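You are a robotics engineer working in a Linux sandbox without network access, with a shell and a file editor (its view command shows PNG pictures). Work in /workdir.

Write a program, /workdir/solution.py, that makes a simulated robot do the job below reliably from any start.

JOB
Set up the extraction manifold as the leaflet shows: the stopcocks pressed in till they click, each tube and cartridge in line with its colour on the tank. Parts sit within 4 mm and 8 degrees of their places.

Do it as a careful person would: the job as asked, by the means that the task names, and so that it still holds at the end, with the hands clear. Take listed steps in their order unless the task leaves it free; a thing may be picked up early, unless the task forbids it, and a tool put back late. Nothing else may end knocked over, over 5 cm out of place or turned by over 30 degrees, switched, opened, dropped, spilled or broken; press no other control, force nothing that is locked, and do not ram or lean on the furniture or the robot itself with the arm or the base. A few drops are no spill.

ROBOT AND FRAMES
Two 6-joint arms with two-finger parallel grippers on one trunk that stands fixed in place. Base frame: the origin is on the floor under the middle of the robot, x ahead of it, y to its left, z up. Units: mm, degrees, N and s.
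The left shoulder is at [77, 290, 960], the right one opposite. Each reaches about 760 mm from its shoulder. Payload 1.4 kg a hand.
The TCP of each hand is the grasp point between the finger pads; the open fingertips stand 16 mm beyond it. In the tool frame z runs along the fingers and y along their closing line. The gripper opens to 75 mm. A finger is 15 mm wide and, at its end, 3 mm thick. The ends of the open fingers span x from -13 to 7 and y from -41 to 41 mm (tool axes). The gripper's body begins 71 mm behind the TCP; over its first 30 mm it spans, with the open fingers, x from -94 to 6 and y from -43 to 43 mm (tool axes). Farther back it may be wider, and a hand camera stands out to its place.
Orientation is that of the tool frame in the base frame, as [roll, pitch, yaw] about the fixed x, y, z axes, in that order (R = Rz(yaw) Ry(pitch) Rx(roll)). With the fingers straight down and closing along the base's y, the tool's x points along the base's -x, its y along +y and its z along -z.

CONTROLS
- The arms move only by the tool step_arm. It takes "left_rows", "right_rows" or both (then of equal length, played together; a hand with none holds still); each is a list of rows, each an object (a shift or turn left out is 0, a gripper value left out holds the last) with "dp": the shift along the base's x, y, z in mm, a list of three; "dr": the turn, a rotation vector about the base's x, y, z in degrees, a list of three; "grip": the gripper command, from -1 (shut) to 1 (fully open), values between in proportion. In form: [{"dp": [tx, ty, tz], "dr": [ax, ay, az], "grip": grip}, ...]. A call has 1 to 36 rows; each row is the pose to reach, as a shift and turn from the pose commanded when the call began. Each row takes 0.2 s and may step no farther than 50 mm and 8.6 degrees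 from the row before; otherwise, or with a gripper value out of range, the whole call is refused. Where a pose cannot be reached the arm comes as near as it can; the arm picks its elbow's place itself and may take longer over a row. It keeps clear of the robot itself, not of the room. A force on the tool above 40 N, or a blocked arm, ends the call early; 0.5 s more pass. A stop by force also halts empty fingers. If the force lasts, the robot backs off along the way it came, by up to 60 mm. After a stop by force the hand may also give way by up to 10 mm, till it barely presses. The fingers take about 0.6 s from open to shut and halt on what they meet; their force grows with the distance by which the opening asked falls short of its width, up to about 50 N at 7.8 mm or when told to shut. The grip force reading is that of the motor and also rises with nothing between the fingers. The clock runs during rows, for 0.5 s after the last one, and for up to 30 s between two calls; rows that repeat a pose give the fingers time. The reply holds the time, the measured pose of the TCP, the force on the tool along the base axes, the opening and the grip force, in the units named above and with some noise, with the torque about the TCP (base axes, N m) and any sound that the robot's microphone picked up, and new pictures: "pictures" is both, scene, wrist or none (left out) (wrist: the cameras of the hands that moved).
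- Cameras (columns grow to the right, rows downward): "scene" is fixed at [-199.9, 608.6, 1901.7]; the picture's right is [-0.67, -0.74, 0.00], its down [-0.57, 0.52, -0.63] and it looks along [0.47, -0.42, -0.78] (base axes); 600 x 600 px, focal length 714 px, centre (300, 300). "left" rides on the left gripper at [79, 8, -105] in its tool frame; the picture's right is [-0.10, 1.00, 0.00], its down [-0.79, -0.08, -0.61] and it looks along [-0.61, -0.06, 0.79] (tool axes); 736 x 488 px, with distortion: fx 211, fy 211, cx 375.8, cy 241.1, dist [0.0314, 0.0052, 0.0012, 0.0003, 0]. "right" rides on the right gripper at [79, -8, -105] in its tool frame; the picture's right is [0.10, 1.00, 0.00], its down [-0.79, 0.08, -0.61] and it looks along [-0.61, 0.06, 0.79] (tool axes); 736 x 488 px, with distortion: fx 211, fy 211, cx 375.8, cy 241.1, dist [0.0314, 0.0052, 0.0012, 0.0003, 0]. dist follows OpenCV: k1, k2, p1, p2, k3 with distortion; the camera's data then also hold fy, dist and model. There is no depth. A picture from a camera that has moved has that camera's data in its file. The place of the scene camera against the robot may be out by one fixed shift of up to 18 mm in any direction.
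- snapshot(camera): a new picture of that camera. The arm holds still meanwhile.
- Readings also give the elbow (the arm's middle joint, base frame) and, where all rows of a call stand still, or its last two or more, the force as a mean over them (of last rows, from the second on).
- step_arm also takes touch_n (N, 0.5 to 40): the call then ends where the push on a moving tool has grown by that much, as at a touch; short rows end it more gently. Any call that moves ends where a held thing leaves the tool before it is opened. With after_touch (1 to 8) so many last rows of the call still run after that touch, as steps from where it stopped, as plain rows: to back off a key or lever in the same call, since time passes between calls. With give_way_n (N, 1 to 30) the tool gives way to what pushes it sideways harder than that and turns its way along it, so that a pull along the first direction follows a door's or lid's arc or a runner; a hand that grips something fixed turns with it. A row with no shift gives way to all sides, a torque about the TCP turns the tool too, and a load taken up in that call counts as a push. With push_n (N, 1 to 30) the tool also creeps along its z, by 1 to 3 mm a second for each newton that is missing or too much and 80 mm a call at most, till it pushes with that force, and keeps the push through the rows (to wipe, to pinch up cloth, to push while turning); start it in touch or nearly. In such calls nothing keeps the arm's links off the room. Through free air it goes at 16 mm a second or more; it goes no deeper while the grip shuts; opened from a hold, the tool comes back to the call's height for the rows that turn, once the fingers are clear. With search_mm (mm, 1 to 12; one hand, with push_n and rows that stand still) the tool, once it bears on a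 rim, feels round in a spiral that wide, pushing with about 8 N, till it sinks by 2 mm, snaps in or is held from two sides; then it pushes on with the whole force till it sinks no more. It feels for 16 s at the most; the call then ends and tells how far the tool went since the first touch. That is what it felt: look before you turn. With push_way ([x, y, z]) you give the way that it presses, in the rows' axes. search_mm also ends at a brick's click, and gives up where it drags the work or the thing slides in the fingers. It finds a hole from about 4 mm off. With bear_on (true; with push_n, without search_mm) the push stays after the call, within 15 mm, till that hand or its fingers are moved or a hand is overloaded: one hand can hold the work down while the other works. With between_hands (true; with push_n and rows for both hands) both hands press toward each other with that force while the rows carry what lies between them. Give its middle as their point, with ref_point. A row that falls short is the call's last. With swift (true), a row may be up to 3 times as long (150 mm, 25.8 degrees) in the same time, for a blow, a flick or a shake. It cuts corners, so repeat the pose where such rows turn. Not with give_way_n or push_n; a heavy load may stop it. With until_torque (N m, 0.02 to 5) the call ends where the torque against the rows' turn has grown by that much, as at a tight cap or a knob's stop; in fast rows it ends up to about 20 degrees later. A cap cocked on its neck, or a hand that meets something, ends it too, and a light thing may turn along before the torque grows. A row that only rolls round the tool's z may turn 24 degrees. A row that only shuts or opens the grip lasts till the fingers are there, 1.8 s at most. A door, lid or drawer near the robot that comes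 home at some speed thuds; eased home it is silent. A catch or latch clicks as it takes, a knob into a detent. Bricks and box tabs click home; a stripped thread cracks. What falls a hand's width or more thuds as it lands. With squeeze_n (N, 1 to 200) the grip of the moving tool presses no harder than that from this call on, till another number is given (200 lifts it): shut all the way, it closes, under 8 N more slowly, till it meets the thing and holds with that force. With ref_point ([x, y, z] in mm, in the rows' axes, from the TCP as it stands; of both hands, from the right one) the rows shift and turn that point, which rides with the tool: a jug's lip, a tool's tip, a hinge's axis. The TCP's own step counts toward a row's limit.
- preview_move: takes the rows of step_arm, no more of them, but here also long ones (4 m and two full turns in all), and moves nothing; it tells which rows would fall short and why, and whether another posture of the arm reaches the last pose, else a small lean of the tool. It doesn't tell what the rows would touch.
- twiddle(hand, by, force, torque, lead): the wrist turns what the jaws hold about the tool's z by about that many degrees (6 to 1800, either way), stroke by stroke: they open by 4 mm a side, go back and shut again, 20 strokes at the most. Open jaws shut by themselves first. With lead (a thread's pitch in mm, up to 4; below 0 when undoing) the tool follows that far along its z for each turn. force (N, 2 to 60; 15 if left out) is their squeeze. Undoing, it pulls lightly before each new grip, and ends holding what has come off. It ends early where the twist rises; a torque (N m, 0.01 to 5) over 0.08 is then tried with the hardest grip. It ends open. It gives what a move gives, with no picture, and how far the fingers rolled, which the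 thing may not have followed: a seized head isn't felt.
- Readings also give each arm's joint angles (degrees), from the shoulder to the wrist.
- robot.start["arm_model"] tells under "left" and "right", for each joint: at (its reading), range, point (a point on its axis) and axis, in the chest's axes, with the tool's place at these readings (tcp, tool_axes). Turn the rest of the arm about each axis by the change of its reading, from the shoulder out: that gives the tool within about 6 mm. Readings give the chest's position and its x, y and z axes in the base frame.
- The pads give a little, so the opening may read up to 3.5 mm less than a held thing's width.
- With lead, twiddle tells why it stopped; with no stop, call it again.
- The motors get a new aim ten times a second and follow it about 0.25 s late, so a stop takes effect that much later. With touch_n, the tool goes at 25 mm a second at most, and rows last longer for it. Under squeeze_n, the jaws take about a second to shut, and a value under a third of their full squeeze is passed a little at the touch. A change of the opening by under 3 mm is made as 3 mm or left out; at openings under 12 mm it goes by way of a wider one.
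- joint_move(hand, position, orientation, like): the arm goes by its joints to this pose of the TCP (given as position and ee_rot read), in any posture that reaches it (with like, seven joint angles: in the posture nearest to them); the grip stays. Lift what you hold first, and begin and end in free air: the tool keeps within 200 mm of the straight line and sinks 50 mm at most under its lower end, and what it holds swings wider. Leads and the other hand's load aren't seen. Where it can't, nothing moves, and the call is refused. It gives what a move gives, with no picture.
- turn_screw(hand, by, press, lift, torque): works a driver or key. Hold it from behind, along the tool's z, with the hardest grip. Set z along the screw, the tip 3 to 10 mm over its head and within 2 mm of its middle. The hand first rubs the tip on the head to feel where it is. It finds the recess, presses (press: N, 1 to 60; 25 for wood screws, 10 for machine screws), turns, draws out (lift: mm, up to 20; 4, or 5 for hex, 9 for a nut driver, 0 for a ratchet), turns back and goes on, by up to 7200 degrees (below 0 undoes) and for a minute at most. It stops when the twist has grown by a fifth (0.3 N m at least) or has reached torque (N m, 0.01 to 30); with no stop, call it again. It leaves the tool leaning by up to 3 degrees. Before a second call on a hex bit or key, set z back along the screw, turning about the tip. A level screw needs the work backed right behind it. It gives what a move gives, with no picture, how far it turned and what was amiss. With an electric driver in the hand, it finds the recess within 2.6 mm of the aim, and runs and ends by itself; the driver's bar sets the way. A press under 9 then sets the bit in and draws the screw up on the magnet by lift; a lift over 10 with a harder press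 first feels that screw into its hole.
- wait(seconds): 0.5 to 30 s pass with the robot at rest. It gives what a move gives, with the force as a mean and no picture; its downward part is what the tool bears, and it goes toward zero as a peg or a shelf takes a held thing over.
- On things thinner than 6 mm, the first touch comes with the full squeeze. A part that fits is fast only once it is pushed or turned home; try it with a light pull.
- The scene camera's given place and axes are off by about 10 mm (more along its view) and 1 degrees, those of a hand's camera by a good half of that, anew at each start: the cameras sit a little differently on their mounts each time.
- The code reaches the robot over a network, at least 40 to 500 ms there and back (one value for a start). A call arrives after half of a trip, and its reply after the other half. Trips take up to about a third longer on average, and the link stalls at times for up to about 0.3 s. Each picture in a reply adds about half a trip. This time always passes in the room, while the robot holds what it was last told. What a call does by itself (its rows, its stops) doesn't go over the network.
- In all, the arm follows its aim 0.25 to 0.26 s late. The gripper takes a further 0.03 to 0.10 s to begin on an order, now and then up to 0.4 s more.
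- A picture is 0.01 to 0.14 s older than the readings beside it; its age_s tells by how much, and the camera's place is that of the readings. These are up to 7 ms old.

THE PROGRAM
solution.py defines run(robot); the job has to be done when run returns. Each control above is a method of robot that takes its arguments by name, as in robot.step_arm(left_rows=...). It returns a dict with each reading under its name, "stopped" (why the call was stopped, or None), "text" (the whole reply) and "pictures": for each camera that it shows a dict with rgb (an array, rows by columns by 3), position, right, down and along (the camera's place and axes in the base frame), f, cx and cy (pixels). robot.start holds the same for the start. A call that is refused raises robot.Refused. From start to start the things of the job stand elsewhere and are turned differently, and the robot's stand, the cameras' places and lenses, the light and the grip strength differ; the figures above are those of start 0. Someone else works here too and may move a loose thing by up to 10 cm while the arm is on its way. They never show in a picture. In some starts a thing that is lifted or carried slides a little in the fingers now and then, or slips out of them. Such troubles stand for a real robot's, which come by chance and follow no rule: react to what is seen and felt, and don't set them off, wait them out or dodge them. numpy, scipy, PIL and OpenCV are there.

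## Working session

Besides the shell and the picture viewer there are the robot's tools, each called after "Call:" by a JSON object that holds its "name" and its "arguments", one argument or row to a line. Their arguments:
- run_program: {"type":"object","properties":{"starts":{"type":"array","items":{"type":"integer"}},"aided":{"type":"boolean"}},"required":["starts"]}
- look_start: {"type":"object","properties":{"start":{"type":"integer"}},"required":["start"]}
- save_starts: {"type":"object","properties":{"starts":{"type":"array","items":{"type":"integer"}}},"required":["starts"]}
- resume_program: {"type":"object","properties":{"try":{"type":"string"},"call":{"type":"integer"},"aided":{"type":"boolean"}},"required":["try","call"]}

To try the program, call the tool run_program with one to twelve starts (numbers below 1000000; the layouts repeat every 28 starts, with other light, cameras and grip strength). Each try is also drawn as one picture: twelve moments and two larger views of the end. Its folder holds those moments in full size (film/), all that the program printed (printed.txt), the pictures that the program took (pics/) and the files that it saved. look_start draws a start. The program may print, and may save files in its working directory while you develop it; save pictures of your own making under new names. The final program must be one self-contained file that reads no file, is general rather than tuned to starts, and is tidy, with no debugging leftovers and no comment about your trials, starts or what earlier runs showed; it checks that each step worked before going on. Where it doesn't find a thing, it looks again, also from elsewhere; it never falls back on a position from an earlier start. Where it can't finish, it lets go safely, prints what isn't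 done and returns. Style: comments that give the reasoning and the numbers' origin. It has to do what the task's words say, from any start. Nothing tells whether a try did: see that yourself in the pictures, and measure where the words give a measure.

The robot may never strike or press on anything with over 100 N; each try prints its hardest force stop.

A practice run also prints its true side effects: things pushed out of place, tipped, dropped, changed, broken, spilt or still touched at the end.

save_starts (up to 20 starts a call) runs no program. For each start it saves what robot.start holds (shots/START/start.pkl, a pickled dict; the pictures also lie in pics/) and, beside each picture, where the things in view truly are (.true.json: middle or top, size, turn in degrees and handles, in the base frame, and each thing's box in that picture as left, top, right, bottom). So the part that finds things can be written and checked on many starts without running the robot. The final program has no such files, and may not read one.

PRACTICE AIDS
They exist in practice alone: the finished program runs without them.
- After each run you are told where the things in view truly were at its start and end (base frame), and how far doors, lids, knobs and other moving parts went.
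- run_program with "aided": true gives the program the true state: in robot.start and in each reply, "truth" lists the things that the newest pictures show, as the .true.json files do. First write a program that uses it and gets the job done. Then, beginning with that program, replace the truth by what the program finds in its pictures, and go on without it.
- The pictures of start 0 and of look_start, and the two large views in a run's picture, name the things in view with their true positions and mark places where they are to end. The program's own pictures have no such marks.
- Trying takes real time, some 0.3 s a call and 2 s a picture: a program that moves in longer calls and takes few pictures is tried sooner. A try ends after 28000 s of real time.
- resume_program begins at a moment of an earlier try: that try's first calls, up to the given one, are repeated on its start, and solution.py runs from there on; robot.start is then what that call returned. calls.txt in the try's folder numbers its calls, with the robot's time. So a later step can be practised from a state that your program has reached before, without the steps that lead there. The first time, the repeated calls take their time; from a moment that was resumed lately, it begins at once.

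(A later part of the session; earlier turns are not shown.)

Call:
{"name": "run_program", "arguments": {
  "starts": [58,62,68,76,65,73,74,83,60,77,71,72]
}}

```text
start 58: the program ran to its end; ended at 1530 s after 982 calls; force stops 0; side effects: none; picture: runs/020_start58/film.png
truly, at the start (base frame, mm): manifold tank middle [549.0, 67.0, 802.0], turned -92.0 degrees; manifold rack middle [551.0, -272.0, 803.0], turned -94.0 degrees; manifold lid middle [433.0, 365.0, 780.0], turned -91.0 degrees; collection tube middle [557.0, 303.0, 798.0], turned -91.0 degrees; collection tube middle [559.0, 423.0, 798.0], turned -91.0 degrees; collection tube middle [559.0, 463.0, 798.0], turned -91.0 degrees; collection tube middle [558.0, 343.0, 798.0], turned -91.0 degrees; collection tube middle [557.0, 263.0, 798.0], turned -91.0 degrees; collection tube middle [558.0, 383.0, 798.0], turned -91.0 degrees; extraction cartridge middle [443.0, -244.0, 785.0], turned -94.0 degrees; extraction cartridge middle [435.0, -364.0, 785.0], turned -94.0 degrees; extraction cartridge middle [440.0, -284.0, 785.0], turned -94.0 degrees; extraction cartridge middle [448.0, -164.0, 785.0], turned -94.0 degrees; extraction cartridge middle [446.0, -204.0, 785.0], turned -94.0 degrees; extraction cartridge middle [437.0, -324.0, 785.0], turned -94.0 degrees; stopcock middle [380.0, -159.0, 768.0], turned -94.0 degrees
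truly, at the end (base frame, mm): manifold tank middle [551.0, 68.0, 802.0], turned -93.0 degrees; manifold rack middle [566.0, 80.0, 803.0], turned -93.0 degrees; manifold lid middle [566.0, 78.0, 869.0], turned -93.0 degrees; collection tube middle [570.0, 144.0, 804.0], turned -103.0 degrees; collection tube middle [571.0, 174.0, 804.0], turned -94.0 degrees; collection tube middle [568.0, 114.0, 804.0], turned -123.0 degrees; collection tube middle [565.0, 46.0, 804.0], turned -104.0 degrees; collection tube middle [561.0, -14.0, 804.0], turned -153.0 degrees; collection tube middle [563.0, 16.0, 804.0], turned -113.0 degrees; extraction cartridge middle [570.0, 172.0, 937.0], turned -39.0 degrees; extraction cartridge middle [569.0, 141.0, 937.0], turned -57.0 degrees; extraction cartridge middle [568.0, 112.0, 937.0], turned -39.0 degrees; extraction cartridge middle [564.0, 44.0, 937.0], turned -73.0 degrees; extraction cartridge middle [561.0, -16.0, 937.0], turned -54.0 degrees; extraction cartridge middle [562.0, 14.0, 937.0], turned -34.0 degrees; stopcock middle [566.0, 172.0, 892.0], turned -92.0 degrees
548 Setback: the stopcock has not clicked
633 Setback: the stopcock has not clicked
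real 2573

start 62: the program ran to its end; ended at 1686 s after 977 calls; force stops 0; side effects: none; picture: runs/020_start62/film.png
truly, at the start (base frame, mm): manifold tank middle [557.0, 50.0, 802.0], turned -94.0 degrees; manifold rack middle [574.0, -281.0, 803.0], turned -91.0 degrees; manifold lid middle [414.0, 354.0, 780.0], turned -88.0 degrees; collection tube middle [540.0, 297.0, 798.0], turned -88.0 degrees; collection tube middle [537.0, 417.0, 798.0], turned -88.0 degrees; collection tube middle [536.0, 457.0, 798.0], turned -88.0 degrees; collection tube middle [539.0, 337.0, 798.0], turned -88.0 degrees; collection tube middle [542.0, 257.0, 798.0], turned -88.0 degrees; collection tube middle [538.0, 377.0, 798.0], turned -88.0 degrees; extraction cartridge middle [465.0, -259.0, 785.0], turned -91.0 degrees; extraction cartridge middle [462.0, -379.0, 785.0], turned -91.0 degrees; extraction cartridge middle [464.0, -299.0, 785.0], turned -91.0 degrees; extraction cartridge middle [467.0, -179.0, 785.0], turned -91.0 degrees; extraction cartridge middle [466.0, -219.0, 785.0], turned -91.0 degrees; extraction cartridge middle [463.0, -339.0, 785.0], turned -91.0 degrees; stopcock middle [398.0, -177.0, 768.0], turned -91.0 degrees
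truly, at the end (base frame, mm): manifold tank middle [557.0, 50.0, 802.0], turned -94.0 degrees; manifold rack middle [571.0, 58.0, 803.0], turned -94.0 degrees; manifold lid middle [572.0, 61.0, 869.0], turned -93.0 degrees; collection tube middle [576.0, 122.0, 804.0], turned -104.0 degrees; collection tube middle [578.0, 151.0, 804.0], turned -95.0 degrees; collection tube middle [573.0, 92.0, 804.0], turned -124.0 degrees; collection tube middle [569.0, 24.0, 804.0], turned -94.0 degrees; collection tube middle [566.0, -36.0, 804.0], turned -94.0 degrees; collection tube middle [568.0, -5.0, 804.0], turned -125.0 degrees; extraction cartridge middle [578.0, 155.0, 937.0], turned -34.0 degrees; extraction cartridge middle [576.0, 125.0, 937.0], turned -21.0 degrees; extraction cartridge middle [574.0, 95.0, 937.0], turned -35.0 degrees; extraction cartridge middle [571.0, 27.0, 937.0], turned -70.0 degrees; extraction cartridge middle [567.0, -32.0, 937.0], turned -45.0 degrees; extraction cartridge middle [568.0, -3.0, 937.0], turned -34.0 degrees; stopcock middle [574.0, 155.0, 892.0], turned -94.0 degrees
472 Setback: the stopcock has not clicked
613 Setback: the stopcock has not clicked
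real 2791

start 68: the program ran to its end; ended at 1980 s after 1219 calls; force stops 0; side effects: none; picture: runs/020_start68/film.png
truly, at the start (base frame, mm): manifold tank middle [548.0, 64.0, 802.0], turned -90.0 degrees; manifold rack middle [542.0, -272.0, 803.0], turned -93.0 degrees; manifold lid middle [410.0, 370.0, 780.0], turned -90.0 degrees; collection tube middle [535.0, 311.0, 798.0], turned -90.0 degrees; collection tube middle [535.0, 431.0, 798.0], turned -90.0 degrees; collection tube middle [534.0, 471.0, 798.0], turned -90.0 degrees; collection tube middle [535.0, 351.0, 798.0], turned -90.0 degrees; collection tube middle [535.0, 271.0, 798.0], turned -90.0 degrees; collection tube middle [535.0, 391.0, 798.0], turned -90.0 degrees; extraction cartridge middle [434.0, -245.0, 785.0], turned -93.0 degrees; extraction cartridge middle [427.0, -365.0, 785.0], turned -93.0 degrees; extraction cartridge middle [431.0, -285.0, 785.0], turned -93.0 degrees; extraction cartridge middle [438.0, -166.0, 785.0], turned -93.0 degrees; extraction cartridge middle [436.0, -205.0, 785.0], turned -93.0 degrees; extraction cartridge middle [429.0, -325.0, 785.0], turned -93.0 degrees; stopcock middle [369.0, -162.0, 768.0], turned -93.0 degrees
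truly, at the end (base frame, mm): manifold tank middle [548.0, 63.0, 802.0], turned -89.0 degrees; manifold rack middle [560.0, 74.0, 803.0], turned -90.0 degrees; manifold lid middle [560.0, 74.0, 869.0], turned -89.0 degrees; collection tube middle [561.0, 137.0, 804.0], turned -99.0 degrees; collection tube middle [559.0, 168.0, 804.0], turned -100.0 degrees; collection tube middle [561.0, 107.0, 804.0], turned -129.0 degrees; collection tube middle [560.0, 40.0, 804.0], turned -100.0 degrees; collection tube middle [561.0, -19.0, 804.0], turned -150.0 degrees; collection tube middle [561.0, 10.0, 804.0], turned -111.0 degrees; extraction cartridge middle [559.0, 169.0, 937.0], turned -37.0 degrees; extraction cartridge middle [559.0, 138.0, 937.0], turned -20.0 degrees; extraction cartridge middle [636.0, 45.0, 748.0], turned 38.0 degrees; extraction cartridge middle [438.0, -165.0, 785.0], turned -93.0 degrees; extraction cartridge middle [436.0, -205.0, 785.0], turned -93.0 degrees; extraction cartridge middle [429.0, -325.0, 785.0], turned -93.0 degrees; stopcock middle [555.0, 168.0, 892.0], turned -89.0 degrees
260 Setback: the tube does not go in
429 Setback: the tube does not go in
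1166 Setback: the cartridge is not where it should be
1178 Setback: the cartridge is not found
1188 Setback: the cartridge is not found
1198 Setback: the cartridge is not found
1208 Setback: the cartridge is not found
1218 Setback: the cartridge is not found
1218 Given up: the cartridge is not found
1219 Not done: cartridge is not in its place (4 of 6)
real 2986

start 76: the program ran to its end; ended at 1577 s after 940 calls; force stops 0; side effects: none; picture: runs/020_start76/film.png
truly, at the start (base frame, mm): manifold tank middle [551.0, 49.0, 802.0], turned -114.0 degrees; manifold rack middle [548.0, -282.0, 803.0], turned -97.0 degrees; manifold lid middle [416.0, 359.0, 780.0], turned -86.0 degrees; collection tube middle [545.0, 308.0, 798.0], turned -86.0 degrees; collection tube middle [537.0, 427.0, 798.0], turned -86.0 degrees; collection tube middle [534.0, 467.0, 798.0], turned -86.0 degrees; collection tube middle [542.0, 347.0, 798.0], turned -86.0 degrees; collection tube middle [547.0, 268.0, 798.0], turned -86.0 degrees; collection tube middle [539.0, 387.0, 798.0], turned -86.0 degrees; extraction cartridge middle [441.0, -249.0, 785.0], turned -97.0 degrees; extraction cartridge middle [428.0, -368.0, 785.0], turned -97.0 degrees; extraction cartridge middle [437.0, -289.0, 785.0], turned -97.0 degrees; extraction cartridge middle [451.0, -170.0, 785.0], turned -97.0 degrees; extraction cartridge middle [446.0, -209.0, 785.0], turned -97.0 degrees; extraction cartridge middle [432.0, -328.0, 785.0], turned -97.0 degrees; stopcock middle [382.0, -162.0, 768.0], turned -97.0 degrees
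truly, at the end (base frame, mm): manifold tank middle [551.0, 49.0, 802.0], turned -114.0 degrees; manifold rack middle [566.0, 55.0, 803.0], turned -114.0 degrees; manifold lid middle [569.0, 55.0, 869.0], turned -114.0 degrees; collection tube middle [591.0, 114.0, 804.0], turned -114.0 degrees; collection tube middle [604.0, 141.0, 804.0], turned -114.0 degrees; collection tube middle [580.0, 87.0, 804.0], turned -133.0 degrees; collection tube middle [553.0, 23.0, 804.0], turned -114.0 degrees; collection tube middle [541.0, -4.0, 804.0], turned -103.0 degrees; collection tube middle [528.0, -31.0, 804.0], turned -134.0 degrees; extraction cartridge middle [594.0, 113.0, 937.0], turned -54.0 degrees; extraction cartridge middle [607.0, 141.0, 937.0], turned -73.0 degrees; extraction cartridge middle [582.0, 86.0, 937.0], turned -52.0 degrees; extraction cartridge middle [555.0, 23.0, 937.0], turned -66.0 degrees; extraction cartridge middle [530.0, -31.0, 937.0], turned -67.0 degrees; extraction cartridge middle [543.0, -3.0, 937.0], turned -45.0 degrees; stopcock middle [603.0, 142.0, 892.0], turned -113.0 degrees
530 Setback: the stopcock has not clicked
real 2562

start 65: the program ran to its end; ended at 1417 s after 764 calls; force stops 0; side effects: none; picture: runs/020_start65/film.png
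truly, at the start (base frame, mm): manifold tank middle [535.0, 48.0, 802.0], turned -109.0 degrees; manifold rack middle [539.0, -271.0, 803.0], turned -88.0 degrees; manifold lid middle [425.0, 361.0, 780.0], turned -88.0 degrees; collection tube middle [553.0, 306.0, 798.0], turned -88.0 degrees; collection tube middle [548.0, 426.0, 798.0], turned -88.0 degrees; collection tube middle [547.0, 466.0, 798.0], turned -88.0 degrees; collection tube middle [551.0, 346.0, 798.0], turned -88.0 degrees; collection tube middle [554.0, 266.0, 798.0], turned -88.0 degrees; collection tube middle [550.0, 386.0, 798.0], turned -88.0 degrees; extraction cartridge middle [429.0, -255.0, 785.0], turned -88.0 degrees; extraction cartridge middle [433.0, -375.0, 785.0], turned -88.0 degrees; extraction cartridge middle [430.0, -295.0, 785.0], turned -88.0 degrees; extraction cartridge middle [426.0, -175.0, 785.0], turned -88.0 degrees; extraction cartridge middle [427.0, -215.0, 785.0], turned -88.0 degrees; extraction cartridge middle [432.0, -335.0, 785.0], turned -88.0 degrees; stopcock middle [357.0, -178.0, 768.0], turned -88.0 degrees
truly, at the end (base frame, mm): manifold tank middle [535.0, 47.0, 802.0], turned -109.0 degrees; manifold rack middle [552.0, 53.0, 803.0], turned -109.0 degrees; manifold lid middle [552.0, 52.0, 869.0], turned -109.0 degrees; collection tube middle [572.0, 113.0, 804.0], turned -119.0 degrees; collection tube middle [582.0, 142.0, 804.0], turned -110.0 degrees; collection tube middle [564.0, 85.0, 804.0], turned -129.0 degrees; collection tube middle [540.0, 21.0, 804.0], turned -119.0 degrees; collection tube middle [521.0, -35.0, 804.0], turned -107.0 degrees; collection tube middle [530.0, -8.0, 804.0], turned -119.0 degrees; extraction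 cartridge middle [430.0, -256.0, 785.0], turned -88.0 degrees; extraction cartridge middle [434.0, -376.0, 785.0], turned -88.0 degrees; extraction cartridge middle [431.0, -296.0, 785.0], turned -88.0 degrees; extraction cartridge middle [427.0, -176.0, 785.0], turned -88.0 degrees; extraction cartridge middle [428.0, -216.0, 785.0], turned -88.0 degrees; extraction cartridge middle [433.0, -336.0, 785.0], turned -88.0 degrees; stopcock middle [300.0, -174.0, 745.0], turned 83.0 degrees
680 Setback: the stopcock does not go in
683 Setback: the stopcock is not where it should be
703 Setback: the stopcock is not found
723 Setback: the stopcock is not found
743 Setback: the stopcock is not found
763 Setback: the stopcock is not found
763 Given up: the stopcock is not found
764 Not done: stopcock is not in its place (6 of 6)
764 Not done: cartridge is not in its place (6 of 6)
real 2066

start 73: the program ran to its end; ended at 1620 s after 926 calls; force stops 0; side effects: none; picture: runs/020_start73/film.png
truly, at the start (base frame, mm): manifold tank middle [537.0, 59.0, 802.0], turned -96.0 degrees; manifold rack middle [595.0, -287.0, 803.0], turned -97.0 degrees; manifold lid middle [457.0, 368.0, 780.0], turned -90.0 degrees; collection tube middle [581.0, 307.0, 798.0], turned -90.0 degrees; collection tube middle [582.0, 427.0, 798.0], turned -90.0 degrees; collection tube middle [583.0, 467.0, 798.0], turned -90.0 degrees; collection tube middle [582.0, 347.0, 798.0], turned -90.0 degrees; collection tube middle [581.0, 267.0, 798.0], turned -90.0 degrees; collection tube middle [582.0, 387.0, 798.0], turned -90.0 degrees; extraction cartridge middle [488.0, -254.0, 785.0], turned -97.0 degrees; extraction cartridge middle [474.0, -373.0,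 785.0], turned -97.0 degrees; extraction cartridge middle [483.0, -294.0, 785.0], turned -97.0 degrees; extraction cartridge middle [497.0, -175.0, 785.0], turned -97.0 degrees; extraction cartridge middle [493.0, -214.0, 785.0], turned -97.0 degrees; extraction cartridge middle [478.0, -334.0, 785.0], turned -97.0 degrees; stopcock middle [429.0, -167.0, 768.0], turned -97.0 degrees
truly, at the end (base frame, mm): manifold tank middle [537.0, 59.0, 802.0], turned -96.0 degrees; manifold rack middle [551.0, 67.0, 803.0], turned -96.0 degrees; manifold lid middle [551.0, 68.0, 869.0], turned -96.0 degrees; collection tube middle [559.0, 130.0, 804.0], turned -106.0 degrees; collection tube middle [561.0, 160.0, 804.0], turned -97.0 degrees; collection tube middle [555.0, 101.0, 804.0], turned -126.0 degrees; collection tube middle [548.0, 32.0, 804.0], turned -117.0 degrees; collection tube middle [542.0, -26.0, 804.0], turned -156.0 degrees; collection tube middle [545.0, 2.0, 804.0], turned -107.0 degrees; extraction cartridge middle [557.0, 132.0, 937.0], turned -44.0 degrees; extraction cartridge middle [560.0, 162.0, 937.0], turned -46.0 degrees; extraction cartridge middle [554.0, 102.0, 937.0], turned -46.0 degrees; extraction cartridge middle [548.0, 34.0, 937.0], turned -79.0 degrees; extraction cartridge middle [542.0, -25.0, 937.0], turned -59.0 degrees; extraction cartridge middle [545.0, 5.0, 937.0], turned -37.0 degrees; stopcock middle [556.0, 162.0, 892.0], turned -96.0 degrees
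470 Setback: the stopcock has not clicked
real 2613

start 74: the program ran to its end; ended at 1826 s after 1127 calls; force stops 0; side effects: none; picture: runs/020_start74/film.png
truly, at the start (base frame, mm): manifold tank middle [551.0, 31.0, 802.0], turned -93.0 degrees; manifold rack middle [551.0, -266.0, 803.0], turned -91.0 degrees; manifold lid middle [404.0, 375.0, 780.0], turned -93.0 degrees; collection tube middle [526.0, 309.0, 798.0], turned -93.0 degrees; collection tube middle [532.0, 429.0, 798.0], turned -93.0 degrees; collection tube middle [534.0, 469.0, 798.0], turned -93.0 degrees; collection tube middle [528.0, 349.0, 798.0], turned -93.0 degrees; collection tube middle [524.0, 269.0, 798.0], turned -93.0 degrees; collection tube middle [530.0, 389.0, 798.0], turned -93.0 degrees; extraction cartridge middle [442.0, -244.0, 785.0], turned -91.0 degrees; extraction cartridge middle [440.0, -364.0, 785.0], turned -91.0 degrees; extraction cartridge middle [441.0, -284.0, 785.0], turned -91.0 degrees; extraction cartridge middle [443.0, -164.0, 785.0], turned -91.0 degrees; extraction cartridge middle [442.0, -204.0, 785.0], turned -91.0 degrees; extraction cartridge middle [441.0, -324.0, 785.0], turned -91.0 degrees; stopcock middle [374.0, -164.0, 768.0], turned -91.0 degrees
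truly, at the end (base frame, mm): manifold tank middle [551.0, 32.0, 802.0], turned -93.0 degrees; manifold rack middle [564.0, 43.0, 803.0], turned -93.0 degrees; manifold lid middle [564.0, 41.0, 869.0], turned -93.0 degrees; collection tube middle [567.0, 107.0, 804.0], turned -102.0 degrees; collection tube middle [568.0, 136.0, 804.0], turned -102.0 degrees; collection tube middle [566.0, 77.0, 804.0], turned -123.0 degrees; collection tube middle [562.0, 9.0, 804.0], turned -124.0 degrees; collection tube middle [559.0, -51.0, 804.0], turned -113.0 degrees; collection tube middle [561.0, -21.0, 804.0], turned -123.0 degrees; extraction cartridge middle [567.0, 105.0, 937.0], turned -44.0 degrees; extraction cartridge middle [569.0, 135.0, 937.0], turned -31.0 degrees; extraction cartridge middle [566.0, 75.0, 937.0], turned -38.0 degrees; extraction cartridge middle [562.0, 8.0, 937.0], turned -77.0 degrees; extraction cartridge middle [560.0, -53.0, 937.0], turned -54.0 degrees; extraction cartridge middle [561.0, -22.0, 937.0], turned -33.0 degrees; stopcock middle [565.0, 136.0, 892.0], turned -93.0 degrees
215 Setback: the rack does not go in
217 Setback: the rack is not where it should be
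real 2849

start 83: the program ran to its end; ended at 1642 s after 962 calls; force stops 0; side effects: none; picture: runs/020_start83/film.png
truly, at the start (base frame, mm): manifold tank middle [547.0, 53.0, 802.0], turned -85.0 degrees; manifold rack middle [540.0, -253.0, 803.0], turned -92.0 degrees; manifold lid middle [403.0, 377.0, 780.0], turned -99.0 degrees; collection tube middle [517.0, 299.0, 798.0], turned -99.0 degrees; collection tube middle [536.0, 418.0, 798.0], turned -99.0 degrees; collection tube middle [542.0, 457.0, 798.0], turned -99.0 degrees; collection tube middle [523.0, 339.0, 798.0], turned -99.0 degrees; collection tube middle [511.0, 259.0, 798.0], turned -99.0 degrees; collection tube middle [530.0, 378.0, 798.0], turned -99.0 degrees; extraction cartridge middle [430.0, -230.0, 785.0], turned -92.0 degrees; extraction cartridge middle [427.0, -350.0, 785.0], turned -92.0 degrees; extraction cartridge middle [429.0, -270.0, 785.0], turned -92.0 degrees; extraction cartridge middle [433.0, -150.0, 785.0], turned -92.0 degrees; extraction cartridge middle [431.0, -190.0, 785.0], turned -92.0 degrees; extraction cartridge middle [428.0, -310.0, 785.0], turned -92.0 degrees; stopcock middle [364.0, -148.0, 768.0], turned -92.0 degrees
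truly, at the end (base frame, mm): manifold tank middle [547.0, 53.0, 802.0], turned -85.0 degrees; manifold rack middle [558.0, 64.0, 803.0], turned -85.0 degrees; manifold lid middle [560.0, 65.0, 869.0], turned -85.0 degrees; collection tube middle [553.0, 128.0, 804.0], turned -106.0 degrees; collection tube middle [550.0, 157.0, 804.0], turned -95.0 degrees; collection tube middle [556.0, 97.0, 804.0], turned -115.0 degrees; collection tube middle [561.0, 31.0, 804.0], turned -106.0 degrees; collection tube middle [566.0, -30.0, 804.0], turned -146.0 degrees; collection tube middle [564.0, 0.0, 804.0], turned -125.0 degrees; extraction cartridge middle [554.0, 129.0, 937.0], turned -30.0 degrees; extraction cartridge middle [552.0, 158.0, 937.0], turned -36.0 degrees; extraction cartridge middle [557.0, 99.0, 937.0], turned -34.0 degrees; extraction cartridge middle [563.0, 31.0, 937.0], turned -67.0 degrees; extraction cartridge middle [568.0, -29.0, 937.0], turned -49.0 degrees; extraction cartridge middle [566.0, 1.0, 937.0], turned -26.0 degrees; stopcock middle [547.0, 158.0, 892.0], turned -90.0 degrees
320 Setback: the lid is not where it should be
532 Setback: the stopcock has not clicked
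real 2678

start 60: the program ran to its end; ended at 1526 s after 803 calls; force stops 0; side effects: none; picture: runs/020_start60/film.png
truly, at the start (base frame, mm): manifold tank middle [505.0, 6.0, 802.0], turned -81.0 degrees; manifold rack middle [615.0, -305.0, 803.0], turned -82.0 degrees; manifold lid middle [467.0, 332.0, 780.0], turned -96.0 degrees; collection tube middle [585.0, 259.0, 798.0], turned -96.0 degrees; collection tube middle [598.0, 378.0, 798.0], turned -96.0 degrees; collection tube middle [602.0, 418.0, 798.0], turned -96.0 degrees; collection tube middle [589.0, 299.0, 798.0], turned -96.0 degrees; collection tube middle [581.0, 219.0, 798.0], turned -96.0 degrees; collection tube middle [593.0, 338.0, 798.0], turned -96.0 degrees; extraction cartridge middle [504.0, -300.0, 785.0], turned -82.0 degrees; extraction cartridge middle [520.0, -419.0, 785.0], turned -82.0 degrees; extraction cartridge middle [509.0, -340.0, 785.0], turned -82.0 degrees; extraction cartridge middle [493.0, -221.0, 785.0], turned -82.0 degrees; extraction cartridge middle [498.0, -261.0, 785.0], turned -82.0 degrees; extraction cartridge middle [515.0, -380.0, 785.0], turned -82.0 degrees; stopcock middle [424.0, -231.0, 768.0], turned -82.0 degrees
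truly, at the end (base frame, mm): manifold tank middle [505.0, 6.0, 802.0], turned -81.0 degrees; manifold rack middle [516.0, 19.0, 803.0], turned -82.0 degrees; manifold lid middle [516.0, 17.0, 869.0], turned -81.0 degrees; collection tube middle [507.0, 82.0, 804.0], turned -92.0 degrees; collection tube middle [502.0, 113.0, 804.0], turned -82.0 degrees; collection tube middle [510.0, 52.0, 804.0], turned -109.0 degrees; collection tube middle [520.0, -15.0, 804.0], turned -114.0 degrees; collection tube middle [529.0, -73.0, 804.0], turned -172.0 degrees; collection tube middle [525.0, -44.0, 804.0], turned -143.0 degrees; extraction cartridge middle [624.0, 89.0, 777.0], turned 48.0 degrees; extraction cartridge middle [520.0, -419.0, 785.0], turned -82.0 degrees; extraction cartridge middle [509.0, -340.0, 785.0], turned -82.0 degrees; extraction cartridge middle [493.0, -221.0, 785.0], turned -82.0 degrees; extraction cartridge middle [498.0, -261.0, 785.0], turned -82.0 degrees; extraction cartridge middle [515.0, -380.0, 785.0], turned -82.0 degrees; stopcock middle [497.0, 110.0, 892.0], turned -81.0 degrees
410 Setback: the stopcock has not clicked
731 Setback: the cartridge is not where it should be
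745 Setback: the cartridge is not found
760 Setback: the cartridge is not found
774 Setback: the cartridge is not found
788 Setback: the cartridge is not found
802 Setback: the cartridge is not found
802 Given up: the cartridge is not found
803 Not done: cartridge is not in its place (6 of 6)
real 2321

start 77: the program ran to its end; ended at 1424 s after 883 calls; force stops 0; side effects: none; picture: runs/020_start77/film.png
truly, at the start (base frame, mm): manifold tank middle [507.0, 6.0, 802.0], turned -78.0 degrees; manifold rack middle [604.0, -312.0, 803.0], turned -90.0 degrees; manifold lid middle [461.0, 317.0, 780.0], turned -90.0 degrees; collection tube middle [586.0, 257.0, 798.0], turned -90.0 degrees; collection tube middle [586.0, 377.0, 798.0], turned -90.0 degrees; collection tube middle [586.0, 417.0, 798.0], turned -90.0 degrees; collection tube middle [586.0, 297.0, 798.0], turned -90.0 degrees; collection tube middle [586.0, 217.0, 798.0], turned -90.0 degrees; collection tube middle [586.0, 337.0, 798.0], turned -90.0 degrees; extraction cartridge middle [494.0, -292.0, 785.0], turned -90.0 degrees; extraction cartridge middle [493.0, -412.0, 785.0], turned -90.0 degrees; extraction cartridge middle [494.0, -332.0, 785.0], turned -90.0 degrees; extraction cartridge middle [494.0, -212.0, 785.0], turned -90.0 degrees; extraction cartridge middle [494.0, -252.0, 785.0], turned -90.0 degrees; extraction cartridge middle [494.0, -372.0, 785.0], turned -90.0 degrees; stopcock middle [425.0, -212.0, 768.0], turned -90.0 degrees
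truly, at the end (base frame, mm): manifold tank middle [507.0, 6.0, 802.0], turned -78.0 degrees; manifold rack middle [517.0, 18.0, 803.0], turned -78.0 degrees; manifold lid middle [519.0, 21.0, 869.0], turned -78.0 degrees; collection tube middle [504.0, 81.0, 804.0], turned -148.0 degrees; collection tube middle [498.0, 110.0, 804.0], turned -179.0 degrees; collection tube middle [509.0, 51.0, 804.0], turned -108.0 degrees; collection tube middle [524.0, -16.0, 804.0], turned -148.0 degrees; collection tube middle [531.0, -45.0, 804.0], turned -157.0 degrees; collection tube middle [537.0, -73.0, 804.0], turned -168.0 degrees; extraction cartridge middle [499.0, 112.0, 937.0], turned -46.0 degrees; extraction cartridge middle [505.0, 84.0, 937.0], turned -7.0 degrees; extraction cartridge middle [511.0, 54.0, 937.0], turned -18.0 degrees; extraction cartridge middle [526.0, -13.0, 937.0], turned -70.0 degrees; extraction cartridge middle [532.0, -42.0, 937.0], turned -30.0 degrees; extraction cartridge middle [539.0, -71.0, 937.0], turned -7.0 degrees; stopcock middle [495.0, 112.0, 892.0], turned -76.0 degrees
real 2389

start 71: the program ran to its end; ended at 1479 s after 902 calls; force stops 0; side effects: none; picture: runs/020_start71/film.png
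truly, at the start (base frame, mm): manifold tank middle [551.0, 28.0, 802.0], turned -92.0 degrees; manifold rack middle [566.0, -255.0, 803.0], turned -82.0 degrees; manifold lid middle [403.0, 375.0, 780.0], turned -96.0 degrees; collection tube middle [521.0, 302.0, 798.0], turned -96.0 degrees; collection tube middle [533.0, 422.0, 798.0], turned -96.0 degrees; collection tube middle [537.0, 462.0, 798.0], turned -96.0 degrees; collection tube middle [525.0, 342.0, 798.0], turned -96.0 degrees; collection tube middle [517.0, 263.0, 798.0], turned -96.0 degrees; collection tube middle [529.0, 382.0, 798.0], turned -96.0 degrees; extraction cartridge middle [454.0, -250.0, 785.0], turned -82.0 degrees; extraction cartridge middle [470.0, -369.0, 785.0], turned -82.0 degrees; extraction cartridge middle [460.0, -289.0, 785.0], turned -82.0 degrees; extraction cartridge middle [444.0, -170.0, 785.0], turned -82.0 degrees; extraction cartridge middle [449.0, -210.0, 785.0], turned -82.0 degrees; extraction cartridge middle [465.0, -329.0, 785.0], turned -82.0 degrees; stopcock middle [376.0, -179.0, 768.0], turned -82.0 degrees
truly, at the end (base frame, mm): manifold tank middle [551.0, 28.0, 802.0], turned -92.0 degrees; manifold rack middle [565.0, 39.0, 803.0], turned -92.0 degrees; manifold lid middle [565.0, 40.0, 869.0], turned -92.0 degrees; collection tube middle [567.0, 103.0, 804.0], turned -112.0 degrees; collection tube middle [568.0, 133.0, 804.0], turned -100.0 degrees; collection tube middle [566.0, 73.0, 804.0], turned -112.0 degrees; collection tube middle [564.0, 5.0, 804.0], turned -103.0 degrees; collection tube middle [562.0, -54.0, 804.0], turned -152.0 degrees; collection tube middle [562.0, -25.0, 804.0], turned -121.0 degrees; extraction cartridge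 middle [568.0, 134.0, 937.0], turned -51.0 degrees; extraction cartridge middle [567.0, 104.0, 937.0], turned -22.0 degrees; extraction cartridge middle [566.0, 74.0, 937.0], turned -24.0 degrees; extraction cartridge middle [564.0, 6.0, 937.0], turned -73.0 degrees; extraction cartridge middle [563.0, -24.0, 937.0], turned -42.0 degrees; extraction cartridge middle [563.0, -53.0, 937.0], turned -21.0 degrees; stopcock middle [564.0, 134.0, 892.0], turned -92.0 degrees
506 Setback: the stopcock has not clicked
real 2413

start 72: the program ran to its end; ended at 1489 s after 901 calls; force stops 0; side effects: none; picture: runs/020_start72/film.png
truly, at the start (base frame, mm): manifold tank middle [541.0, 50.0, 802.0], turned -71.0 degrees; manifold rack middle [558.0, -268.0, 803.0], turned -84.0 degrees; manifold lid middle [416.0, 358.0, 780.0], turned -86.0 degrees; collection tube middle [545.0, 307.0, 798.0], turned -86.0 degrees; collection tube middle [537.0, 426.0, 798.0], turned -86.0 degrees; collection tube middle [534.0, 466.0, 798.0], turned -86.0 degrees; collection tube middle [542.0, 347.0, 798.0], turned -86.0 degrees; collection tube middle [548.0, 267.0, 798.0], turned -86.0 degrees; collection tube middle [539.0, 386.0, 798.0], turned -86.0 degrees; extraction cartridge middle [447.0, -261.0, 785.0], turned -84.0 degrees; extraction cartridge middle [460.0, -380.0, 785.0], turned -84.0 degrees; extraction cartridge middle [451.0, -300.0, 785.0], turned -84.0 degrees; extraction cartridge middle [438.0, -181.0, 785.0], turned -84.0 degrees; extraction cartridge middle [442.0, -221.0, 785.0], turned -84.0 degrees; extraction cartridge middle [456.0, -340.0, 785.0], turned -84.0 degrees; stopcock middle [370.0, -189.0, 768.0], turned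 -84.0 degrees
truly, at the end (base frame, mm): manifold tank middle [458.0, 40.0, 802.0], turned -71.0 degrees; manifold rack middle [468.0, 56.0, 803.0], turned -71.0 degrees; manifold lid middle [466.0, 53.0, 869.0], turned -71.0 degrees; collection tube middle [448.0, 117.0, 804.0], turned -141.0 degrees; collection tube middle [437.0, 144.0, 804.0], turned -174.0 degrees; collection tube middle [457.0, 89.0, 804.0], turned -149.0 degrees; collection tube middle [480.0, 24.0, 804.0], turned -141.0 degrees; collection tube middle [489.0, -4.0, 804.0], turned -130.0 degrees; collection tube middle [499.0, -32.0, 804.0], turned -172.0 degrees; extraction cartridge middle [436.0, 142.0, 937.0], turned -44.0 degrees; extraction cartridge middle [446.0, 114.0, 937.0], turned 2.0 degrees; extraction cartridge middle [455.0, 85.0, 937.0], turned -2.0 degrees; extraction cartridge middle [477.0, 22.0, 937.0], turned -62.0 degrees; extraction cartridge middle [487.0, -7.0, 937.0], turned -21.0 degrees; extraction cartridge middle [497.0, -35.0, 937.0], turned 1.0 degrees; stopcock middle [432.0, 141.0, 892.0], turned -75.0 degrees
22 Setback: the tank is not where it should be
34 Setback: the tank is not found
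real 2458
```

```bash
cd /workdir; ls; ls dev src; wc -l src/*.py; ls -d tries/* 2>/dev/null | tail -30
```

```text
__pycache__
dev
mk.sh
pics
runs
shots
solution.py
src
start0
tmp
dev:
base0.py
calviews.py
debug.py
ed.py
errm.py
errm2.py
errm3.py
ex1.py
ex2.py
ex3.py
ex4.py
ex5.py
ex6.py
ex7.py
ex8.py
ex9.py
fing0.py
fing1.py
geo.py
gfit.py
gfit2.py
gfit3.py
kin.py
lay.py
load.py
meas.py
off1.py
offl.py
prof.py
reach.py
resume.py
sfm.py
sheet.py
slip.py
sm.sh
stiff.py
t1.py
t10.py
t11.py
t12.py
t13.py
t14.py
t15.py
t16.py
t17.py
t18.py
t19.py
t2.py
t20.py
t21.py
t22.py
t23.py
t3.py
t4.py
t5.py
t6.py
t7.py
t8.py
t9.py
vs.py
z.py

src:
a_head.py
b_shape.py
c_things.py
d_world.py
e_hand.py
f_job.py
   78 src/a_head.py
  205 src/b_shape.py
  149 src/c_things.py
  438 src/d_world.py
  183 src/e_hand.py
  442 src/f_job.py
 1495 total
```

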